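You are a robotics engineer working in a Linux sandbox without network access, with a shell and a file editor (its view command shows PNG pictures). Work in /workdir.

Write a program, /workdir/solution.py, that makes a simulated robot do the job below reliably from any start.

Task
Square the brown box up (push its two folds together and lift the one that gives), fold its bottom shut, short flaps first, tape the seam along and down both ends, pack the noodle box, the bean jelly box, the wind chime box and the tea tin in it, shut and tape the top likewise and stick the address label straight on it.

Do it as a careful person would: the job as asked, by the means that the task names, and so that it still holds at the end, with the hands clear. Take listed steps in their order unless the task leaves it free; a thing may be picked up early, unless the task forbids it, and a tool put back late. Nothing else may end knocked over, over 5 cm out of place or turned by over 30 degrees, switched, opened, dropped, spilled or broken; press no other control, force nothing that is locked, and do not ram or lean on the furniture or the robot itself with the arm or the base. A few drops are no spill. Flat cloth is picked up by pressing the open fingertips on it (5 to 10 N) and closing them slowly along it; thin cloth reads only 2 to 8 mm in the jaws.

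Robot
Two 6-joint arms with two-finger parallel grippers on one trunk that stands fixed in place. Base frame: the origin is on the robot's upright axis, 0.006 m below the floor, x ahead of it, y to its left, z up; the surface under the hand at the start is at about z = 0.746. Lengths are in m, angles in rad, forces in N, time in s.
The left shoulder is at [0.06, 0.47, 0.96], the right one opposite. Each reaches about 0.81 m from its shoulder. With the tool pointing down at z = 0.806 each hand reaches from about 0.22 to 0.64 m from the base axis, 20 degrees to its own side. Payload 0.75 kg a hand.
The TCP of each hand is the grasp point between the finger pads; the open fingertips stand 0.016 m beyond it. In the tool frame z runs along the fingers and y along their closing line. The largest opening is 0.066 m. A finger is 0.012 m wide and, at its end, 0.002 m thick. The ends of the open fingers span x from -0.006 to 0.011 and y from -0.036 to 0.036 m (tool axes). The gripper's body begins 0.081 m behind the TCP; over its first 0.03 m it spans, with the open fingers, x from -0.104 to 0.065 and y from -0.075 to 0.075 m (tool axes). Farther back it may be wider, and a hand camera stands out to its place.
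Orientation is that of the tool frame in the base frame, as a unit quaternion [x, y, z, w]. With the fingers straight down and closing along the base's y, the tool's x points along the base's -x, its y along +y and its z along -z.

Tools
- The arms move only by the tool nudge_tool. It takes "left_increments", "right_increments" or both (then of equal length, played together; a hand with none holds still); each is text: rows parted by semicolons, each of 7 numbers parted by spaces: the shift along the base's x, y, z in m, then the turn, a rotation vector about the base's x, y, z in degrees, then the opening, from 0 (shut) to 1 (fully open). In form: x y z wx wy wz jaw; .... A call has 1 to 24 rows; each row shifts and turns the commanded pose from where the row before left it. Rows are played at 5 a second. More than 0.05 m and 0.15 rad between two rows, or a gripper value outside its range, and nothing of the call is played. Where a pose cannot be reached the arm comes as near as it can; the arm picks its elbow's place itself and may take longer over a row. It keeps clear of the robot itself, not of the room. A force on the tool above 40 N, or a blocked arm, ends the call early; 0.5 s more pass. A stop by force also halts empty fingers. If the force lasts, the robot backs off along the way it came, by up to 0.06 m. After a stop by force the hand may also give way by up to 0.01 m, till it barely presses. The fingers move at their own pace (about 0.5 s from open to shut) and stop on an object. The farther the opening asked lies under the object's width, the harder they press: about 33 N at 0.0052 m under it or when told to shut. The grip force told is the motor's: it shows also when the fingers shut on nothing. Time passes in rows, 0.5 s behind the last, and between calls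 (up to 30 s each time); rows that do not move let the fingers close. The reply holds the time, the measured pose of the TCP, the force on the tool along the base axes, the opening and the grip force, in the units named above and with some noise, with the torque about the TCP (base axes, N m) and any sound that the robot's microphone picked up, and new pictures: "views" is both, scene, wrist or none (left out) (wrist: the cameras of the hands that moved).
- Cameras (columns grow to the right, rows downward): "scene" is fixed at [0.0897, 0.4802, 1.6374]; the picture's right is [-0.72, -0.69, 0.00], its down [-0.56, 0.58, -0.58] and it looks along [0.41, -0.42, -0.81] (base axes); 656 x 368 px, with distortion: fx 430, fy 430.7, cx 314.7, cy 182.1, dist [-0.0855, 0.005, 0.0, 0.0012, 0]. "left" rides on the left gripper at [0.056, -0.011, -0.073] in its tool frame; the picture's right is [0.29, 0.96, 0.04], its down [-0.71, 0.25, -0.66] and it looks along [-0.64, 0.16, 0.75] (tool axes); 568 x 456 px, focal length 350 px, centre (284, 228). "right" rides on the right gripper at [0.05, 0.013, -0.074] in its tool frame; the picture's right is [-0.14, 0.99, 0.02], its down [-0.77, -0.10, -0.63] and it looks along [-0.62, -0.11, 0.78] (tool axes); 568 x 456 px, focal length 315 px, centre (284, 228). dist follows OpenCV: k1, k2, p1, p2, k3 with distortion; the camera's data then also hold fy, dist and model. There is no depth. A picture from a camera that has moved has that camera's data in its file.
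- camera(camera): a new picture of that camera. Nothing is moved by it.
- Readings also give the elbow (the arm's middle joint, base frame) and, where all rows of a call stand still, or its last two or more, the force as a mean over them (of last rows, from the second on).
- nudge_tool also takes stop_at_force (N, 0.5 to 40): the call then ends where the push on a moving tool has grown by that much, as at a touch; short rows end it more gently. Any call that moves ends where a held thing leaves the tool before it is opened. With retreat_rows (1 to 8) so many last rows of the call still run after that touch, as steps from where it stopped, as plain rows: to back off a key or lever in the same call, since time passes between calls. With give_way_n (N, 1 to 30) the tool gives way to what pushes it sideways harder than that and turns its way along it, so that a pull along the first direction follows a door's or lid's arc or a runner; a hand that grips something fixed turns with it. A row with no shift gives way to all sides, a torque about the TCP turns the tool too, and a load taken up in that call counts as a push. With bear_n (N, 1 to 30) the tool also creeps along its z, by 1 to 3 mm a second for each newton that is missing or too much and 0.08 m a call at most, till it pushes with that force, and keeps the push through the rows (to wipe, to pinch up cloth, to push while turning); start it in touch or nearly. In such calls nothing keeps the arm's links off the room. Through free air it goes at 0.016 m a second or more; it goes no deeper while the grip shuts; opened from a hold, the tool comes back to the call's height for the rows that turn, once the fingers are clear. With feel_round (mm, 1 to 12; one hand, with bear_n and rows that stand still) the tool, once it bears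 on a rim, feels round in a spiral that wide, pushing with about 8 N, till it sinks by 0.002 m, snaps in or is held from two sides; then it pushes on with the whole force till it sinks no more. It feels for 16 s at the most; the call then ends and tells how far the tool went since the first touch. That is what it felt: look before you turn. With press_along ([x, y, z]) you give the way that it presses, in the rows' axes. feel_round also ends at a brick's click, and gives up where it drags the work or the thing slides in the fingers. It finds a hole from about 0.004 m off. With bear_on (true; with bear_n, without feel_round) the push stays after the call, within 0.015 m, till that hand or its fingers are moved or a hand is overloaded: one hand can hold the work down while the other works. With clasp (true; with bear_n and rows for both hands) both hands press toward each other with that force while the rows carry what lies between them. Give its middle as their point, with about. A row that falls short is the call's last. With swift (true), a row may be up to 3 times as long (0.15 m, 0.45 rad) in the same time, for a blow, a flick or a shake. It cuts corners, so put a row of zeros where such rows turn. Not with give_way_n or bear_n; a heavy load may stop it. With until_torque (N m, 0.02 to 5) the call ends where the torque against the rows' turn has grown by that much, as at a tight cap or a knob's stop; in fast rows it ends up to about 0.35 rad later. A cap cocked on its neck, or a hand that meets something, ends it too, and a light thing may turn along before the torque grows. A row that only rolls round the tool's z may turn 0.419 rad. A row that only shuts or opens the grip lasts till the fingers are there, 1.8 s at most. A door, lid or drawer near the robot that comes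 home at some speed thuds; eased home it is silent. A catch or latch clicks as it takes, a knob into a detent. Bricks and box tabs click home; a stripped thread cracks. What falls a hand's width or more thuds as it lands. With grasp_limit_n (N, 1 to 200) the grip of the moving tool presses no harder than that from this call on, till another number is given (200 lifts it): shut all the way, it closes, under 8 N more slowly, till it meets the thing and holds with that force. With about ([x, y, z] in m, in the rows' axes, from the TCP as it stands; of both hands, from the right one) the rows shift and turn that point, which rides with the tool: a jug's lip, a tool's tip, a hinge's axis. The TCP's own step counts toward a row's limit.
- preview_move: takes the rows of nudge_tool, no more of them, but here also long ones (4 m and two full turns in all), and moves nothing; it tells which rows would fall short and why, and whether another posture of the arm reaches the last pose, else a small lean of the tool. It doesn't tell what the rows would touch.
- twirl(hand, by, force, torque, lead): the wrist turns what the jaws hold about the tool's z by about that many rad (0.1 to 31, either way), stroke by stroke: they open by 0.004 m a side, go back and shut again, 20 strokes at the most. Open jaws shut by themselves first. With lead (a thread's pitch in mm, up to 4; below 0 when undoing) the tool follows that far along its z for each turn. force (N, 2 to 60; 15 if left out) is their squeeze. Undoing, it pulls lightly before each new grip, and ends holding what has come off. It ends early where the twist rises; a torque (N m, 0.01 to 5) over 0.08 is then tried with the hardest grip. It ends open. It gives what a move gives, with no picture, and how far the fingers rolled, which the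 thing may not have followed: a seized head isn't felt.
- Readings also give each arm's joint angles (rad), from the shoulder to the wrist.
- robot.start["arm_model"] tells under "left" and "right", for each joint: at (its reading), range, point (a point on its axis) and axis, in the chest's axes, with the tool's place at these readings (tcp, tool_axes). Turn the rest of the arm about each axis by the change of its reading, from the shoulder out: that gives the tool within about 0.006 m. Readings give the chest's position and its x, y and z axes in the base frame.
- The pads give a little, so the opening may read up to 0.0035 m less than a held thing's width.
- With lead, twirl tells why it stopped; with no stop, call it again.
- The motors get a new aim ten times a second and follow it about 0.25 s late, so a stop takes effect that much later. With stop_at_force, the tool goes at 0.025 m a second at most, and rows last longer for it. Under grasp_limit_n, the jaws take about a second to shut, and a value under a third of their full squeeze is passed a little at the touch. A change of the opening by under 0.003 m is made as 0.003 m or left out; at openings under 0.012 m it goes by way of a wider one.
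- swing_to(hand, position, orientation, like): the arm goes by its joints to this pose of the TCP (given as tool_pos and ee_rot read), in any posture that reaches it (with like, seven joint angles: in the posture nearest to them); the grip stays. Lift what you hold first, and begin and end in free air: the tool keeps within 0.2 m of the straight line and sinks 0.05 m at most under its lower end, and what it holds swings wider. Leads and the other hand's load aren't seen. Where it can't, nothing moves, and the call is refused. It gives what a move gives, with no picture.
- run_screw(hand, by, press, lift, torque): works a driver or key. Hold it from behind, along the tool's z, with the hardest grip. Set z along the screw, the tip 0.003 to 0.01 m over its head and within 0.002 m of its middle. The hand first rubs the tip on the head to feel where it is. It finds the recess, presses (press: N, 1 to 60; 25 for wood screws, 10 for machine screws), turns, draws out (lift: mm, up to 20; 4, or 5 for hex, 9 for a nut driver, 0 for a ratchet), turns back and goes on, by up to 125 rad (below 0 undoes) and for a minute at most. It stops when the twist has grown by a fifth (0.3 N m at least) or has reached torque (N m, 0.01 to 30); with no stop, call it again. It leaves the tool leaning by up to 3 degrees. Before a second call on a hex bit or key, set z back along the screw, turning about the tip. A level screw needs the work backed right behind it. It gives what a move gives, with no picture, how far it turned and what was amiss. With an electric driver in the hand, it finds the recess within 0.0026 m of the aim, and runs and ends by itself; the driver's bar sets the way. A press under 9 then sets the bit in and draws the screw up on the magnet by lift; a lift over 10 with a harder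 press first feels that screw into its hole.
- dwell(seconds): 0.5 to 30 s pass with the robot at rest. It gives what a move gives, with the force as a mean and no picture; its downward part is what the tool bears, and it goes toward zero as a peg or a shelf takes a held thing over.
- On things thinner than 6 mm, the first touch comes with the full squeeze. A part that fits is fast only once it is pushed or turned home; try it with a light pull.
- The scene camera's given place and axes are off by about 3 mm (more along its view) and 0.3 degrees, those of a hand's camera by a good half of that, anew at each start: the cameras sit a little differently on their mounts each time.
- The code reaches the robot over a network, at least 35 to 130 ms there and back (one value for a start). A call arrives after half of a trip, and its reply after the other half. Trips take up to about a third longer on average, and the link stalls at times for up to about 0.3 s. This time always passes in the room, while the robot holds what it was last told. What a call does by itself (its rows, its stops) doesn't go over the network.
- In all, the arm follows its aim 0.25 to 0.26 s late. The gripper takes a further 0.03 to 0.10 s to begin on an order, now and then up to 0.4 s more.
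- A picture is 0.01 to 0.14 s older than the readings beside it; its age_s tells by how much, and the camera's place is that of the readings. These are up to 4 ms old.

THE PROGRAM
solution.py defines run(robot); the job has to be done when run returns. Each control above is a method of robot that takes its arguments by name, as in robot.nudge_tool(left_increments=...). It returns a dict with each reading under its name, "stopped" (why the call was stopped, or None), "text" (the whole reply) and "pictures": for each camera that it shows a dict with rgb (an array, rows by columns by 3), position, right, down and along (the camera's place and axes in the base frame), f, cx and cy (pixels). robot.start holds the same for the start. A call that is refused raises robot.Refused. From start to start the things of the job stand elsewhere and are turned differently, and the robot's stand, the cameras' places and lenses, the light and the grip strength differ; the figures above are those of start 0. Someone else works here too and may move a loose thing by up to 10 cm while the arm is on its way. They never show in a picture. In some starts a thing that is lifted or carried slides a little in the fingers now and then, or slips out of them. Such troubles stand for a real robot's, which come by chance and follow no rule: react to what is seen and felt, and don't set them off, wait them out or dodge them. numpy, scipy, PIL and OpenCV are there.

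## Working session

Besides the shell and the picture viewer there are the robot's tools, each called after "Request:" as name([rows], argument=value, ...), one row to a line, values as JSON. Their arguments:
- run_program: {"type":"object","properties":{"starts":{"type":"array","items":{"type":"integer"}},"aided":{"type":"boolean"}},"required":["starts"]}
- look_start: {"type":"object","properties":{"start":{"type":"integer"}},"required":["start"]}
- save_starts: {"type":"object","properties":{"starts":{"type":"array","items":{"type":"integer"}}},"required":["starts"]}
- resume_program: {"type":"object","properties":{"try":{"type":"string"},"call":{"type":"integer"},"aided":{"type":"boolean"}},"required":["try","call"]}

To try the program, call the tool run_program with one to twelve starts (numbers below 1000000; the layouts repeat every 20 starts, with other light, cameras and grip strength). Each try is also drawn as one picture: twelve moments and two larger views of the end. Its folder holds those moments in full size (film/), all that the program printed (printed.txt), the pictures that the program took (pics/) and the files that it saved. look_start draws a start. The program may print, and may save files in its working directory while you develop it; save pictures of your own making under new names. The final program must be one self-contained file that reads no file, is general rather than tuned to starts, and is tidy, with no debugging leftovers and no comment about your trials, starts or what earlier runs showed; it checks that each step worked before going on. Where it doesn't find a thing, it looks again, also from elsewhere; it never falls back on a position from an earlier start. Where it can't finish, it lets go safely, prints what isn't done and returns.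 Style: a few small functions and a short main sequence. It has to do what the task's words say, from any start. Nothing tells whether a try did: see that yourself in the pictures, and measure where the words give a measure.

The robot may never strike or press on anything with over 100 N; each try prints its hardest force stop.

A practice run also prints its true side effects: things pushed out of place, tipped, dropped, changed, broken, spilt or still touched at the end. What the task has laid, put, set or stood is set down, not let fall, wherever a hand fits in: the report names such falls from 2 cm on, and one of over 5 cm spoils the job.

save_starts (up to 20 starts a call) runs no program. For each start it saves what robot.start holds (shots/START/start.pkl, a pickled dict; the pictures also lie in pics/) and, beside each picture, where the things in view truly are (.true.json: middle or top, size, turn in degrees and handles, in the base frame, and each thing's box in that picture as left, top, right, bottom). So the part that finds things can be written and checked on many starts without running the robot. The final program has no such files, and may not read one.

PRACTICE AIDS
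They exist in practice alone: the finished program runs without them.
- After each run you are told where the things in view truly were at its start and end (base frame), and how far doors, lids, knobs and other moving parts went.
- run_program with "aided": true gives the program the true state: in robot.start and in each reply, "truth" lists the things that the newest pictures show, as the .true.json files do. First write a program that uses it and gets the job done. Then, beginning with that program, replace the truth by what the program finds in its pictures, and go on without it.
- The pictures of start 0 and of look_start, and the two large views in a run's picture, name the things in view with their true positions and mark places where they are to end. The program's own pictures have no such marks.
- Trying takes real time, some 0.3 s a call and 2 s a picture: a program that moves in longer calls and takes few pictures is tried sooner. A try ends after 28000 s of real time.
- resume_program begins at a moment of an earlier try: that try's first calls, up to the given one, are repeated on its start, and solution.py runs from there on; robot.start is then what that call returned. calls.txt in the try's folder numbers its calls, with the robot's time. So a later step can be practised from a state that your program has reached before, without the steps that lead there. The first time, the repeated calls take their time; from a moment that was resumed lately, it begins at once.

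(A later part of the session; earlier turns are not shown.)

View /workdir/tmp/a.png

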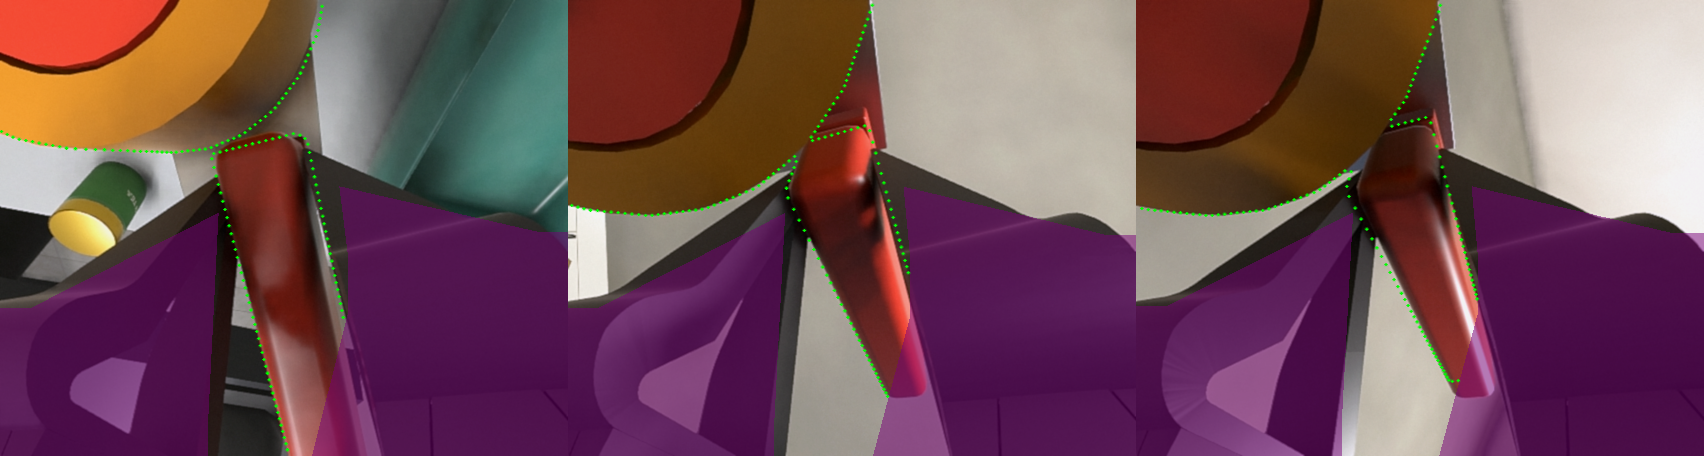

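```bash
cd /workdir && wc src/*.py dev/*.py && cat src/a_geom.py src/b_arm.py
```

```text
  151   556  4240 src/a_geom.py
  352  2244 17427 src/b_arm.py
  258  1505 12266 src/c_view.py
  130   797  6031 src/d_things.py
  197  1207 10456 src/e_bench.py
  151   741  6552 src/f_hands.py
  238  1581 11648 src/g_box.py
  103   689  5076 src/h_tape.py
   44   230  3205 dev/data.py
   49   222  3108 dev/dry.py
   20    78   944 dev/dry_more.py
    8    30   370 dev/ed.py
  101   694  6508 dev/lab.py
   25    85  1603 dev/layouts.py
   13    48  1040 dev/main_runner.py
   13    60   787 dev/mont.py
  102   437  6025 dev/tr.py
 1955 11204 97286 total
"""Makes up a shipping box with two arms, packs it, tapes it shut and labels it.

Poses are 4 x 4 matrices in the robot's base frame. Lengths are in m, joint angles in rad and
all other angles in degrees.
"""
import itertools
from collections import namedtuple
from functools import cached_property, lru_cache

import cv2
import numpy as np
from scipy.optimize import least_squares
from scipy.spatial import cKDTree
from scipy.spatial.transform import Rotation


class Trouble(Exception):
    """A step did not work."""


# ---------------------------------------------------------------- geometry

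X, Y, Z = np.eye(3)
BASE = np.eye(4)
CUBE = np.array(list(itertools.product((-0.5, 0.5), repeat=3)))
DRUM = np.array([(np.cos(a) / 2, np.sin(a) / 2, z) for z in (-0.5, 0.5) for a in np.arange(24) * np.pi / 12])


def vec(*values):
    return np.array(values, float)


def norm(v):
    return float(np.linalg.norm(v))


def unit(v):
    return np.asarray(v, float) / norm(v)


def sin(degrees):
    return np.sin(np.radians(degrees))


def cos(degrees):
    return np.cos(np.radians(degrees))


def wrap(degrees, period=360):
    return (degrees + period / 2) % period - period / 2


def rot(rotation_vector):
    return cv2.Rodrigues(np.asarray(rotation_vector, float))[0]


def rotvec(T):
    return Rotation.from_matrix(T[:3, :3]).as_rotvec()


def pose(p, R=BASE[:3, :3]):
    T = np.eye(4)
    T[:3, :3], T[:3, 3] = R, p
    return T


def shift(*p):
    return pose(np.ravel(p))


def turn(axis, degrees):
    return pose(0, rot(axis * np.radians(degrees)))


def level(x, y, z, yaw):
    """The pose of a thing that lies level."""
    return shift(x, y, z) @ turn(Z, yaw)


def yaw_of(T):
    return float(np.degrees(np.arctan2(T[1, 0], T[0, 0])))


def inv(T):
    return pose(-T[:3, :3].T @ T[:3, 3], T[:3, :3].T)


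def apply(T, points):
    return np.asarray(points, float) @ T[:3, :3].T + T[:3, 3]


def pointing(p, z, y):
    """The pose at p with its z axis along z and its y axis as near to y as can be."""
    z = unit(z)
    x = unit(np.cross(y, z))
    return pose(p, np.column_stack([x, np.cross(z, x), z]))


def blend(A, B, t):
    return pose(A[:3, 3] * (1 - t) + B[:3, 3] * t, rot(rotvec(B @ inv(A)) * t) @ A[:3, :3])


def apart(A, B):
    """Distance and angle (rad) between two poses."""
    return vec(norm(A[:3, 3] - B[:3, 3]), np.arccos(np.clip((np.sum(A[:3, :3] * B[:3, :3]) - 1) / 2, -1, 1)))


class Block(namedtuple("Block", "T size shape", defaults=[CUBE])):
    """A cuboid or a cylinder, centred on its pose."""

    @property
    def corners(self):
        return apply(self.T, self.shape * self.size)

    @property
    def skin(self):
        return skin(self.corners) if len(self.shape) == len(CUBE) else self.corners

    def moved(self, T):
        return self._replace(T=T @ self.T)

    def gaps(self, points):
        """How far outside each of the points lies."""
        local = np.abs((points - self.T[:3, 3]) @ self.T[:3, :3]).T
        if len(self.shape) > len(CUBE):
            local[0], local[1] = np.hypot(local[0], local[1]), 0
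        x, y, z = local - self.size[:, None] / 2
        return (np.sqrt(np.maximum(x, 0) ** 2 + np.maximum(y, 0) ** 2 + np.maximum(z, 0) ** 2)
                + np.minimum(np.maximum(np.maximum(x, y), z), 0))


def span(T, low, high, shape=CUBE):
    """The block between two opposite corners that are given in the frame T."""
    return Block(T @ shift(np.add(low, high) / 2), np.abs(np.subtract(high, low)), shape)


def skin(corners, spacing=0.012):
    """Points all over the faces of a body with eight corners."""
    counts = [int(norm(corners[k] - corners[0]) / spacing) + 2 for k in (4, 2, 1)]
    grid = np.array(list(itertools.product(*(np.linspace(-1, 1, n) for n in counts))))
    grid = grid[np.abs(grid).max(1) > 0.999]
    return np.prod(0.5 + grid[:, None] * CUBE, axis=2) @ corners


def clearance(points, blocks, enough=0.03):
    """The least gap between the points and the blocks; a gap over `enough` counts as that."""
    middle = points.mean(0, keepdims=True)
    reach = np.sqrt(np.square(points - middle).sum(1).max()) + enough
    return min([enough] + [block.gaps(points).min() for block in blocks if block.gaps(middle) < reach])


# ---------------------------------------------------------------- arms

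UPPER_ARM, FOREARM, HAND, CRANK = 0.3059, 0.300, 0.200, 0.1965
JOINT_LOW = vec(-3.0, -1.78, 0.06, -3.0, -1.8, -3.0)
JOINT_HIGH = vec(3.0, 1.19, 3.05, 3.0, 2.15, 3.0)
FRICTION = vec(0.0026, 0.0174, 0.007, 0.002, 0.004, 0.003)  # how far a joint trails its command
STIFFNESS = vec(110, 270, 700, 85, 140, 16)  # N m / rad
LEVER = vec(0.5, 0.5, 0.4, 0.2, 0.22, 0.12)  # about how far a joint moves the hand, m / rad
PARKED = vec(-0.1, -0.4, 1.8, 0, 1.6, 0)
OPEN = 0.066
TIP = shift(0.003, 0, 0.016)  # midway between the fingertips, in the tool frame

Plan = namedtuple("Plan", "cost q way opening choice")


def tip_at(T, p, z, y):
    """The tool pose with the fingertips at p, the fingers along z and closing along y, all in the frame T."""
    return T @ pointing(p, z, y) @ inv(TIP)


def finger_parts(opening):
    """The corners of the two fingers in the tool frame."""
    sections = [((-0.002, 0.008), (0.0, 0.002), 0.016), ((-0.03, 0.03), (0.005, 0.031), -0.054),
                ((-0.03, 0.03), (0.0, 0.031), -0.072)]
    return [np.array([(xs[i], side * (opening / 2 + ys[j]), z) for i in (0, 1) for j in (0, 1) for xs, ys, z in ends])
            for side in (-1, 1) for ends in zip(sections, sections[1:])]


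PALM = [span(BASE, low, high).corners for low, high in (
    ((-0.02, -0.075, -0.096), (0.02, 0.075, -0.072)), ((-0.035, -0.04, -0.2), (0.035, 0.04, -0.096)),
    ((0.02, -0.03, -0.11), (0.068, 0.03, -0.067)), ((-0.117, -0.027, -0.145), (-0.035, 0.027, -0.092)))]


@lru_cache(maxsize=None)
def hand_skin(opening):
    return np.vstack([skin(part, 0.011) for part in finger_parts(opening)] + [skin(part, 0.016) for part in PALM])


class Arm:
    """Kinematics and state of one arm. Joint angles are the true ones unless named otherwise."""

    def __init__(self, name, start):
        self.name = name
        self.sign = -1.0 if name == "left" else 1.0
        self.shoulder = np.add(start["chest position"], start["arm_model"][name]["point"][1])
        tool = pose(start[name + "_tool_pos"], Rotation.from_quat(start[name + "_ee_rot"]).as_matrix())
        self.camera = inv(tool) @ camera_pose(start["pictures"][name])
        self.mount_error = BASE
        self.offset = np.zeros(6)  # true joint angles less their readings
        self.opening, self.busy = OPEN, False  # it is busy while it holds the box down
        self.carry()
        self.read(start)
        self.lose_track()

    def read(self, reply):
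        self.reading = np.delete(reply[self.name + "_joint angles"], 2)
        self.width, self.squeeze = reply[self.name + "_gripper_width"], reply[self.name + "_grasp_force"]

    def lose_track(self):
        """Guess the commanded pose from the readings, till the next swing sets it anew."""
        self.lost = True
        self.trim = np.zeros(6)  # lasting difference between reading and command
        self.lead = np.zeros(6)  # how far the command runs ahead to overcome friction
        self.wanted = self.reading
        self.command = self.step_to(self.q)

    def carry(self, thing=None):
        """Note what the hand holds, given in the tool frame."""
        self.held, self.cargo, self.weight = (thing, thing.blocks(), thing.kind.weight) if thing else (None, [], 0.0)
        self.cargo_skin = [block.skin for block in self.cargo]

    @property
    def q(self):
        return self.reading + self.offset

    @property
    def goal(self):
        return self.wanted + self.offset

    @property
    def at(self):
        """Where the tool is."""
        return self.fk(self.q)

    @property
    def aim(self):
        """Where the tool was last sent."""
        return self.fk(self.goal)

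    def links(self, q):
        """Elbow, wrist and tool pose."""
        base = rot(Z * self.sign * q[0])
        elbow = self.shoulder + base @ vec(np.sin(q[1] + CRANK), 0, np.cos(q[1] + CRANK)) * UPPER_ARM
        fore = base @ rot(Y * (q[1] + q[2]))
        wrist = elbow + fore[:, 2] * FOREARM
        R = fore @ rot(Z * self.sign * q[3]) @ rot(Y * q[4]) @ rot(Z * self.sign * q[5])
        return elbow, wrist, pose(wrist + R[:, 2] * HAND, R)

    def fk(self, q):
        return self.links(q)[2]

    def postures(self, T):
        """All joint angles that put the tool at T."""
        w = T[:3, 3] - T[:3, 2] * HAND - self.shoulder
        d = norm(w)
        if not 0.2 < d < UPPER_ARM + FOREARM - 0.006:
            return []
        yaw, lean = np.arctan2(w[1], w[0]), np.arctan2(np.hypot(w[0], w[1]), w[2])
        upper = lean - np.arccos((UPPER_ARM ** 2 + d * d - FOREARM ** 2) / (2 * UPPER_ARM * d)) - CRANK
        fore = lean + np.arccos((FOREARM ** 2 + d * d - UPPER_ARM ** 2) / (2 * FOREARM * d))
        M = (rot(Z * yaw) @ rot(Y * fore)).T @ T[:3, :3]
        both = [vec(self.sign * yaw, upper, fore - upper, self.sign * np.arctan2(k * M[1, 2], k * M[0, 2]),
                    k * np.arccos(np.clip(M[2, 2], -1, 1)), self.sign * np.arctan2(k * M[2, 1], -k * M[2, 0]))
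                for k in (1, -1)]
        return [q for q in both if np.all((JOINT_LOW < q - self.offset) & (q - self.offset < JOINT_HIGH))]

    def ik(self, T, near):
        found = self.postures(T)
        if not found:
            raise Trouble(f"the {self.name} hand cannot reach {T[:3, 3].round(3)}")
        return min(found, key=lambda q: np.abs(q - near).sum())

    def strain(self, q):
        """How awkward a posture is: stretched out, near a straight wrist or near a stop. 1 is the most to use."""
        stretch = norm(self.links(q)[1] - self.shoulder) + 0.009 * self.weight
        to_stop = np.minimum(q - self.offset - JOINT_LOW, JOINT_HIGH - q + self.offset).min()
        return max((stretch - 0.5) / 0.075, (0.45 - abs(q[4] - self.offset[4])) / 0.25, (0.3 - to_stop) / 0.27, 0)

    def give(self, q, force, point):
        """How far the joints give under a force at a point of the tool frame."""
        elbow, wrist, T = self.links(q)
        across = rot(Z * self.sign * q[0]) @ Y
        axes = [Z * self.sign, across, across, unit(wrist - elbow) * self.sign,
                T[:3, :3] @ rot(-Z * self.sign * q[5]) @ Y, T[:3, 2] * self.sign]
        levers = apply(T, point) - [self.shoulder, self.shoulder, elbow, wrist, wrist, wrist]
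        return np.sum(np.cross(levers, force) * axes, axis=1) / STIFFNESS

    def pressing(self, T, force, point=TIP[:3, 3]):
        """The pose to aim at so that the tool, held up at T, presses with that force."""
        return next((self.fk(q + self.give(q, force, point)) for q in self.postures(T)), T)

    def sag(self, q):
        """How far the joints give under the weight of the arm and its cargo."""
        elbow, wrist, T = self.links(q)
        out = rot(Z * self.sign * q[0]) @ X
        hand, fore = T[:3, 3] - wrist, unit(wrist - elbow)
        pitch_axis = T[:3, :3] @ rot(-Z * self.sign * q[5]) @ Y
        a, b, c = (elbow - self.shoulder) @ out, (wrist - elbow) @ out, hand @ out
        own = vec(0, 0.065 * a + 0.012 * b + 0.016 * c + 0.0065, 0.008 * (b + c) + 0.0036,
                  -0.04 * self.sign * np.cross(fore, hand)[2], -0.017 * np.cross(pitch_axis, hand)[2], 0)
        return own + (self.give(q, -self.weight * Z, self.cargo[0].T[:3, 3]) if self.weight else 0)

    def step_to(self, q):
        """Make q the goal and return the command that brings the arm there."""
        self.lead = np.clip(self.lead + 4 * (q - self.goal), -FRICTION, FRICTION)
        self.wanted = q - self.offset
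        return self.fk(self.wanted + self.lead - self.sag(q) - self.trim)

    def hand_points(self, T, opening):
        """Points on the hand and its cargo."""
        return apply(T, np.vstack([hand_skin(round(opening, 3))] + self.cargo_skin))

    def limbs(self, q):
        """Upper arm and forearm as blocks."""
        elbow, wrist, _ = self.links(q)
        across = rot(Z * self.sign * q[0]) @ Y
        return [Block(pointing((a + b) / 2, b - a, across), vec(thick, 0.09, 0.35))
                for a, b, thick in ((self.shoulder, elbow, 0.13), (elbow, wrist, 0.07))]

    def blocks(self, q):
        """The whole arm as an obstacle."""
        T = self.fk(q)
        hand = [span(T, part.min(0), part.max(0)) for part in finger_parts(self.opening) + PALM]
        return hand + self.limbs(q) + [block.moved(T) for block in self.cargo]

    def choose(self, way_of, blocks, touched=(), **ranges):
        """The best of the ways way_of(**choice), for all choices from the ranges; early values are preferred.

        A way is a list of tool poses, and one of the ranges is the opening. Only the ends of the fingers may come
        near the touched blocks. A cost over 1 tells that the way is too tight or too far off.
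        """
        best = Plan(np.inf, None, [self.aim], self.opening, None)
        for ranks in sorted(itertools.product(*(range(len(values)) for values in ranges.values())), key=sum):
            if 0.02 * sum(ranks) > best.cost:
                break
            choice = {name: values[k] for (name, values), k in zip(ranges.items(), ranks)}
            way, points = way_of(**choice), hand_skin(round(choice["opening"], 3))
            cost, q = self.effort(way)
            cost += 0.02 * sum(ranks)
            tight = 0.0
            for T in way:
                if cost + tight < best.cost:
                    room = min(clearance(self.hand_points(T, choice["opening"]), blocks),
                               clearance(apply(T, points[points[:, 2] < -0.03]), touched))
                    tight = max(tight, max(1.2 - room / 0.012, 0) ** 2)
            if cost + tight < best.cost:
                best = Plan(cost + tight, q, way, choice["opening"], choice)
        return best

    def follow(self, way, q):
        """The postures along a way that is begun in the posture q."""
        return list(itertools.accumulate(way[1:], lambda near, T: self.ik(T, near), initial=q))

    def effort(self, way):
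        """How hard it is on the arm to follow a way, and the posture to begin it in."""
        options = [(np.inf, None)]
        for q in self.postures(way[0]):
            try:
                path = self.follow(way, q)
            except Trouble:
                continue
            flips = any(np.abs(b - a)[3:].max() > 1.2 + 1.5 * apart(A, B)[1]
                        for a, b, A, B in zip(path, path[1:], way, way[1:]))
            if not flips:
                options.append((0.7 * max(map(self.strain, path)) ** 3 + 0.08 * norm((q - self.goal) * LEVER), q))
        return min(options, key=lambda option: option[0])

    def exits(self, q):
        """Short chains of postures that lead from q out into free air."""
        T = self.fk(q)
        inward = unit((self.shoulder - T[:3, 3]) * (1, 1, 0))
        chains = [[q]]
        for back, up in itertools.product((0, 0.05), (0, 0.06, 0.14, 0.24)):
            steps = [-back * T[:3, 2]] * (back > 0) + [-back * T[:3, 2] + up * (Z + inward * up)] * (up > 0)
            if steps and all(self.postures(shift(step) @ T) for step in steps):
                chains.append([q] + [self.ik(shift(step) @ T, q) for step in steps])
        chains = [chain for chain in chains if all(self.strain(k) < max(1, self.strain(q)) for k in chain[1:])]
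        return chains + [chain + [vec(chain[-1][0], -0.1, 1.6, *chain[-1][3:])] for chain in chains]

    def route(self, q, blocks):
        """The shortest chain of joint moves from the present goal to q that keeps clear of the blocks."""
        def room(k):
            forearm = self.limbs(k)[1].corners
            return min(clearance(self.hand_points(self.fk(k), max(self.opening, self.width)), blocks),
                       clearance(np.vstack(np.linspace(forearm[::2], forearm[1::2], 8)), blocks) + 0.01)

        @lru_cache(maxsize=None)
        def free(a, b):
            count = int(norm(np.subtract(a, b) * LEVER) / 0.014) + 2
            return all(room(k) > min(0.02, *(gap - 0.003 + 0.1 * norm((k - end) * LEVER) for end, gap in ends))
                       for k in np.random.default_rng(0).permutation(np.linspace(a, b, count)))

        ends = [(k, room(k)) for k in (self.goal, q)]
        chains = [out + back[::-1] for out, back in itertools.product(self.exits(self.goal), self.exits(q))]
        for chain in sorted(chains, key=lambda chain: np.linalg.norm(np.diff(chain, axis=0) * LEVER, axis=1).sum()):
            if all(free(tuple(a), tuple(b)) for a, b in zip(chain, chain[1:])):
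                return chain
        raise Trouble(f"there is no clear way for the {self.name} arm")


def row_text(A, B, opening):
    return " ".join(f"{v:.6f}" for v in (*(B - A)[:3, 3], *np.degrees(rotvec(B @ inv(A))), min(opening / OPEN, 1)))


class Motion:
    """Moves both arms."""

    def __init__(self, robot):
        self.robot = robot
        self.left, self.right = self.arms = Arm("left", robot.start), Arm("right", robot.start)

    def other(self, arm):
        return self.right if arm is self.left else self.left

    def call(self, control, arms=(), **arguments):
        """Use one of the robot's controls, which moves the given arms."""
        try:
            reply = getattr(self.robot, control)(**arguments)
        except self.robot.Refused as refusal:
            raise Trouble(f"the robot refused a move: {refusal}")
        for arm in self.arms:
            arm.read(reply)
        if reply["stopped"] or "out of reach" in reply["text"] and "grasp_limit_n" not in arguments:
            for arm in arms:
                arm.lose_track()
            raise Trouble(f"a move was cut short: {reply['stopped'] or 'out of reach'}")
        return reply

    def wait(self, seconds):
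        self.call("dwell", seconds=seconds)

    def swing(self, arm, q):
        """Go to q through free air; this also makes the commanded pose known."""
        arm.command, arm.lost = arm.step_to(q), False
        self.call("swing_to", [arm], hand=arm.name, position=arm.command[:3, 3].tolist(),
                  orientation=Rotation.from_matrix(arm.command[:3, :3]).as_quat().tolist(),
                  like=np.insert(q - arm.offset, 2, 0).tolist())

    def play(self, paths, **options):
        """Follow joint paths, one for each arm that moves; the shorter path waits at its end."""
        rows = {arm: [] for arm in paths}
        for k in range(max(map(len, paths.values()))):
            targets = {arm: arm.step_to(path[min(k, len(path) - 1)]) for arm, path in paths.items()}
            parts = max(int(max(apart(arm.command, T) / (0.048, 0.145))) + 1 for arm, T in targets.items())
            for arm, T in targets.items():
                way = [blend(arm.command, T, part / parts) for part in range(parts + 1)]
                rows[arm] += [row_text(A, B, arm.opening) for A, B in zip(way, way[1:])]
                arm.command = T
        count = len(next(iter(rows.values())))
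        for chunk in np.array_split(np.arange(count), (count + 23) // 24):
            texts = {arm.name + "_increments": ";".join(rows[arm][k] for k in chunk) for arm in paths}
            self.call("nudge_tool", paths, **texts, **options)

    def move(self, ways, speed=0.1):
        """Go along straight lines through the given poses, the arms keeping in step."""
        paths = {arm: [arm.goal] for arm in ways}
        for targets in zip(*ways.values()):
            legs = {arm: (arm.fk(paths[arm][-1]), T) for arm, T in zip(ways, targets)}
            parts = max(int(max(apart(*leg) / (speed / 5, min(speed * 1.4, 0.13)))) + 1 for leg in legs.values())
            for (arm, leg), k in itertools.product(legs.items(), range(parts)):
                paths[arm].append(arm.ik(blend(*leg, (k + 1) / parts), paths[arm][-1]))
                if np.abs(paths[arm][-1] - paths[arm][-2]).max() > 0.7:
                    raise Trouble(f"the {arm.name} wrist would flip")
        self.play({arm: path[1:] for arm, path in paths.items()})

    def go(self, arm, *way, speed=0.1):
        self.move({arm: way}, speed)

    def travel(self, arm, q, blocks):
        """Go to the posture q by a clear route."""
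        blocks = blocks + self.other(arm).blocks(self.other(arm).q)
        arm.trim = arm.trim / 2
        for last_try in (False, False, True):
            chain = arm.route(q, blocks)
            pace = np.maximum(LEVER / (0.025 if arm.cargo else 0.045), 1 / 0.16)
            path = [k for a, b in zip(chain, chain[1:]) for k in np.linspace(a, b, int(norm((b - a) * pace)) + 2)[1:]]
            try:
                if arm.lost:
                    self.swing(arm, path[0])
                return self.play({arm: path})
            except Trouble:
                if last_try:
                    raise

    def settle(self, *arms):
        """In free air, take out what is left between goal and reading."""
        for _ in range(3):
            off = [arm for arm in arms if max(apart(arm.at, arm.aim) / (0.0025, 0.02)) > 1]
            if not off:
                return
            for arm in off:
                error = arm.q - arm.goal
                arm.trim = np.clip(arm.trim + 0.6 * error, -0.04, 0.04)
                arm.lead = np.clip(arm.lead - 4 * error, -FRICTION, FRICTION)
            self.play({arm: [arm.goal] for arm in off})

    def grip(self, arms, opening, force=200):
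        for arm in arms:
            arm.opening = opening
        self.play({arm: [arm.goal] * 2 for arm in arms}, grasp_limit_n=force)
```

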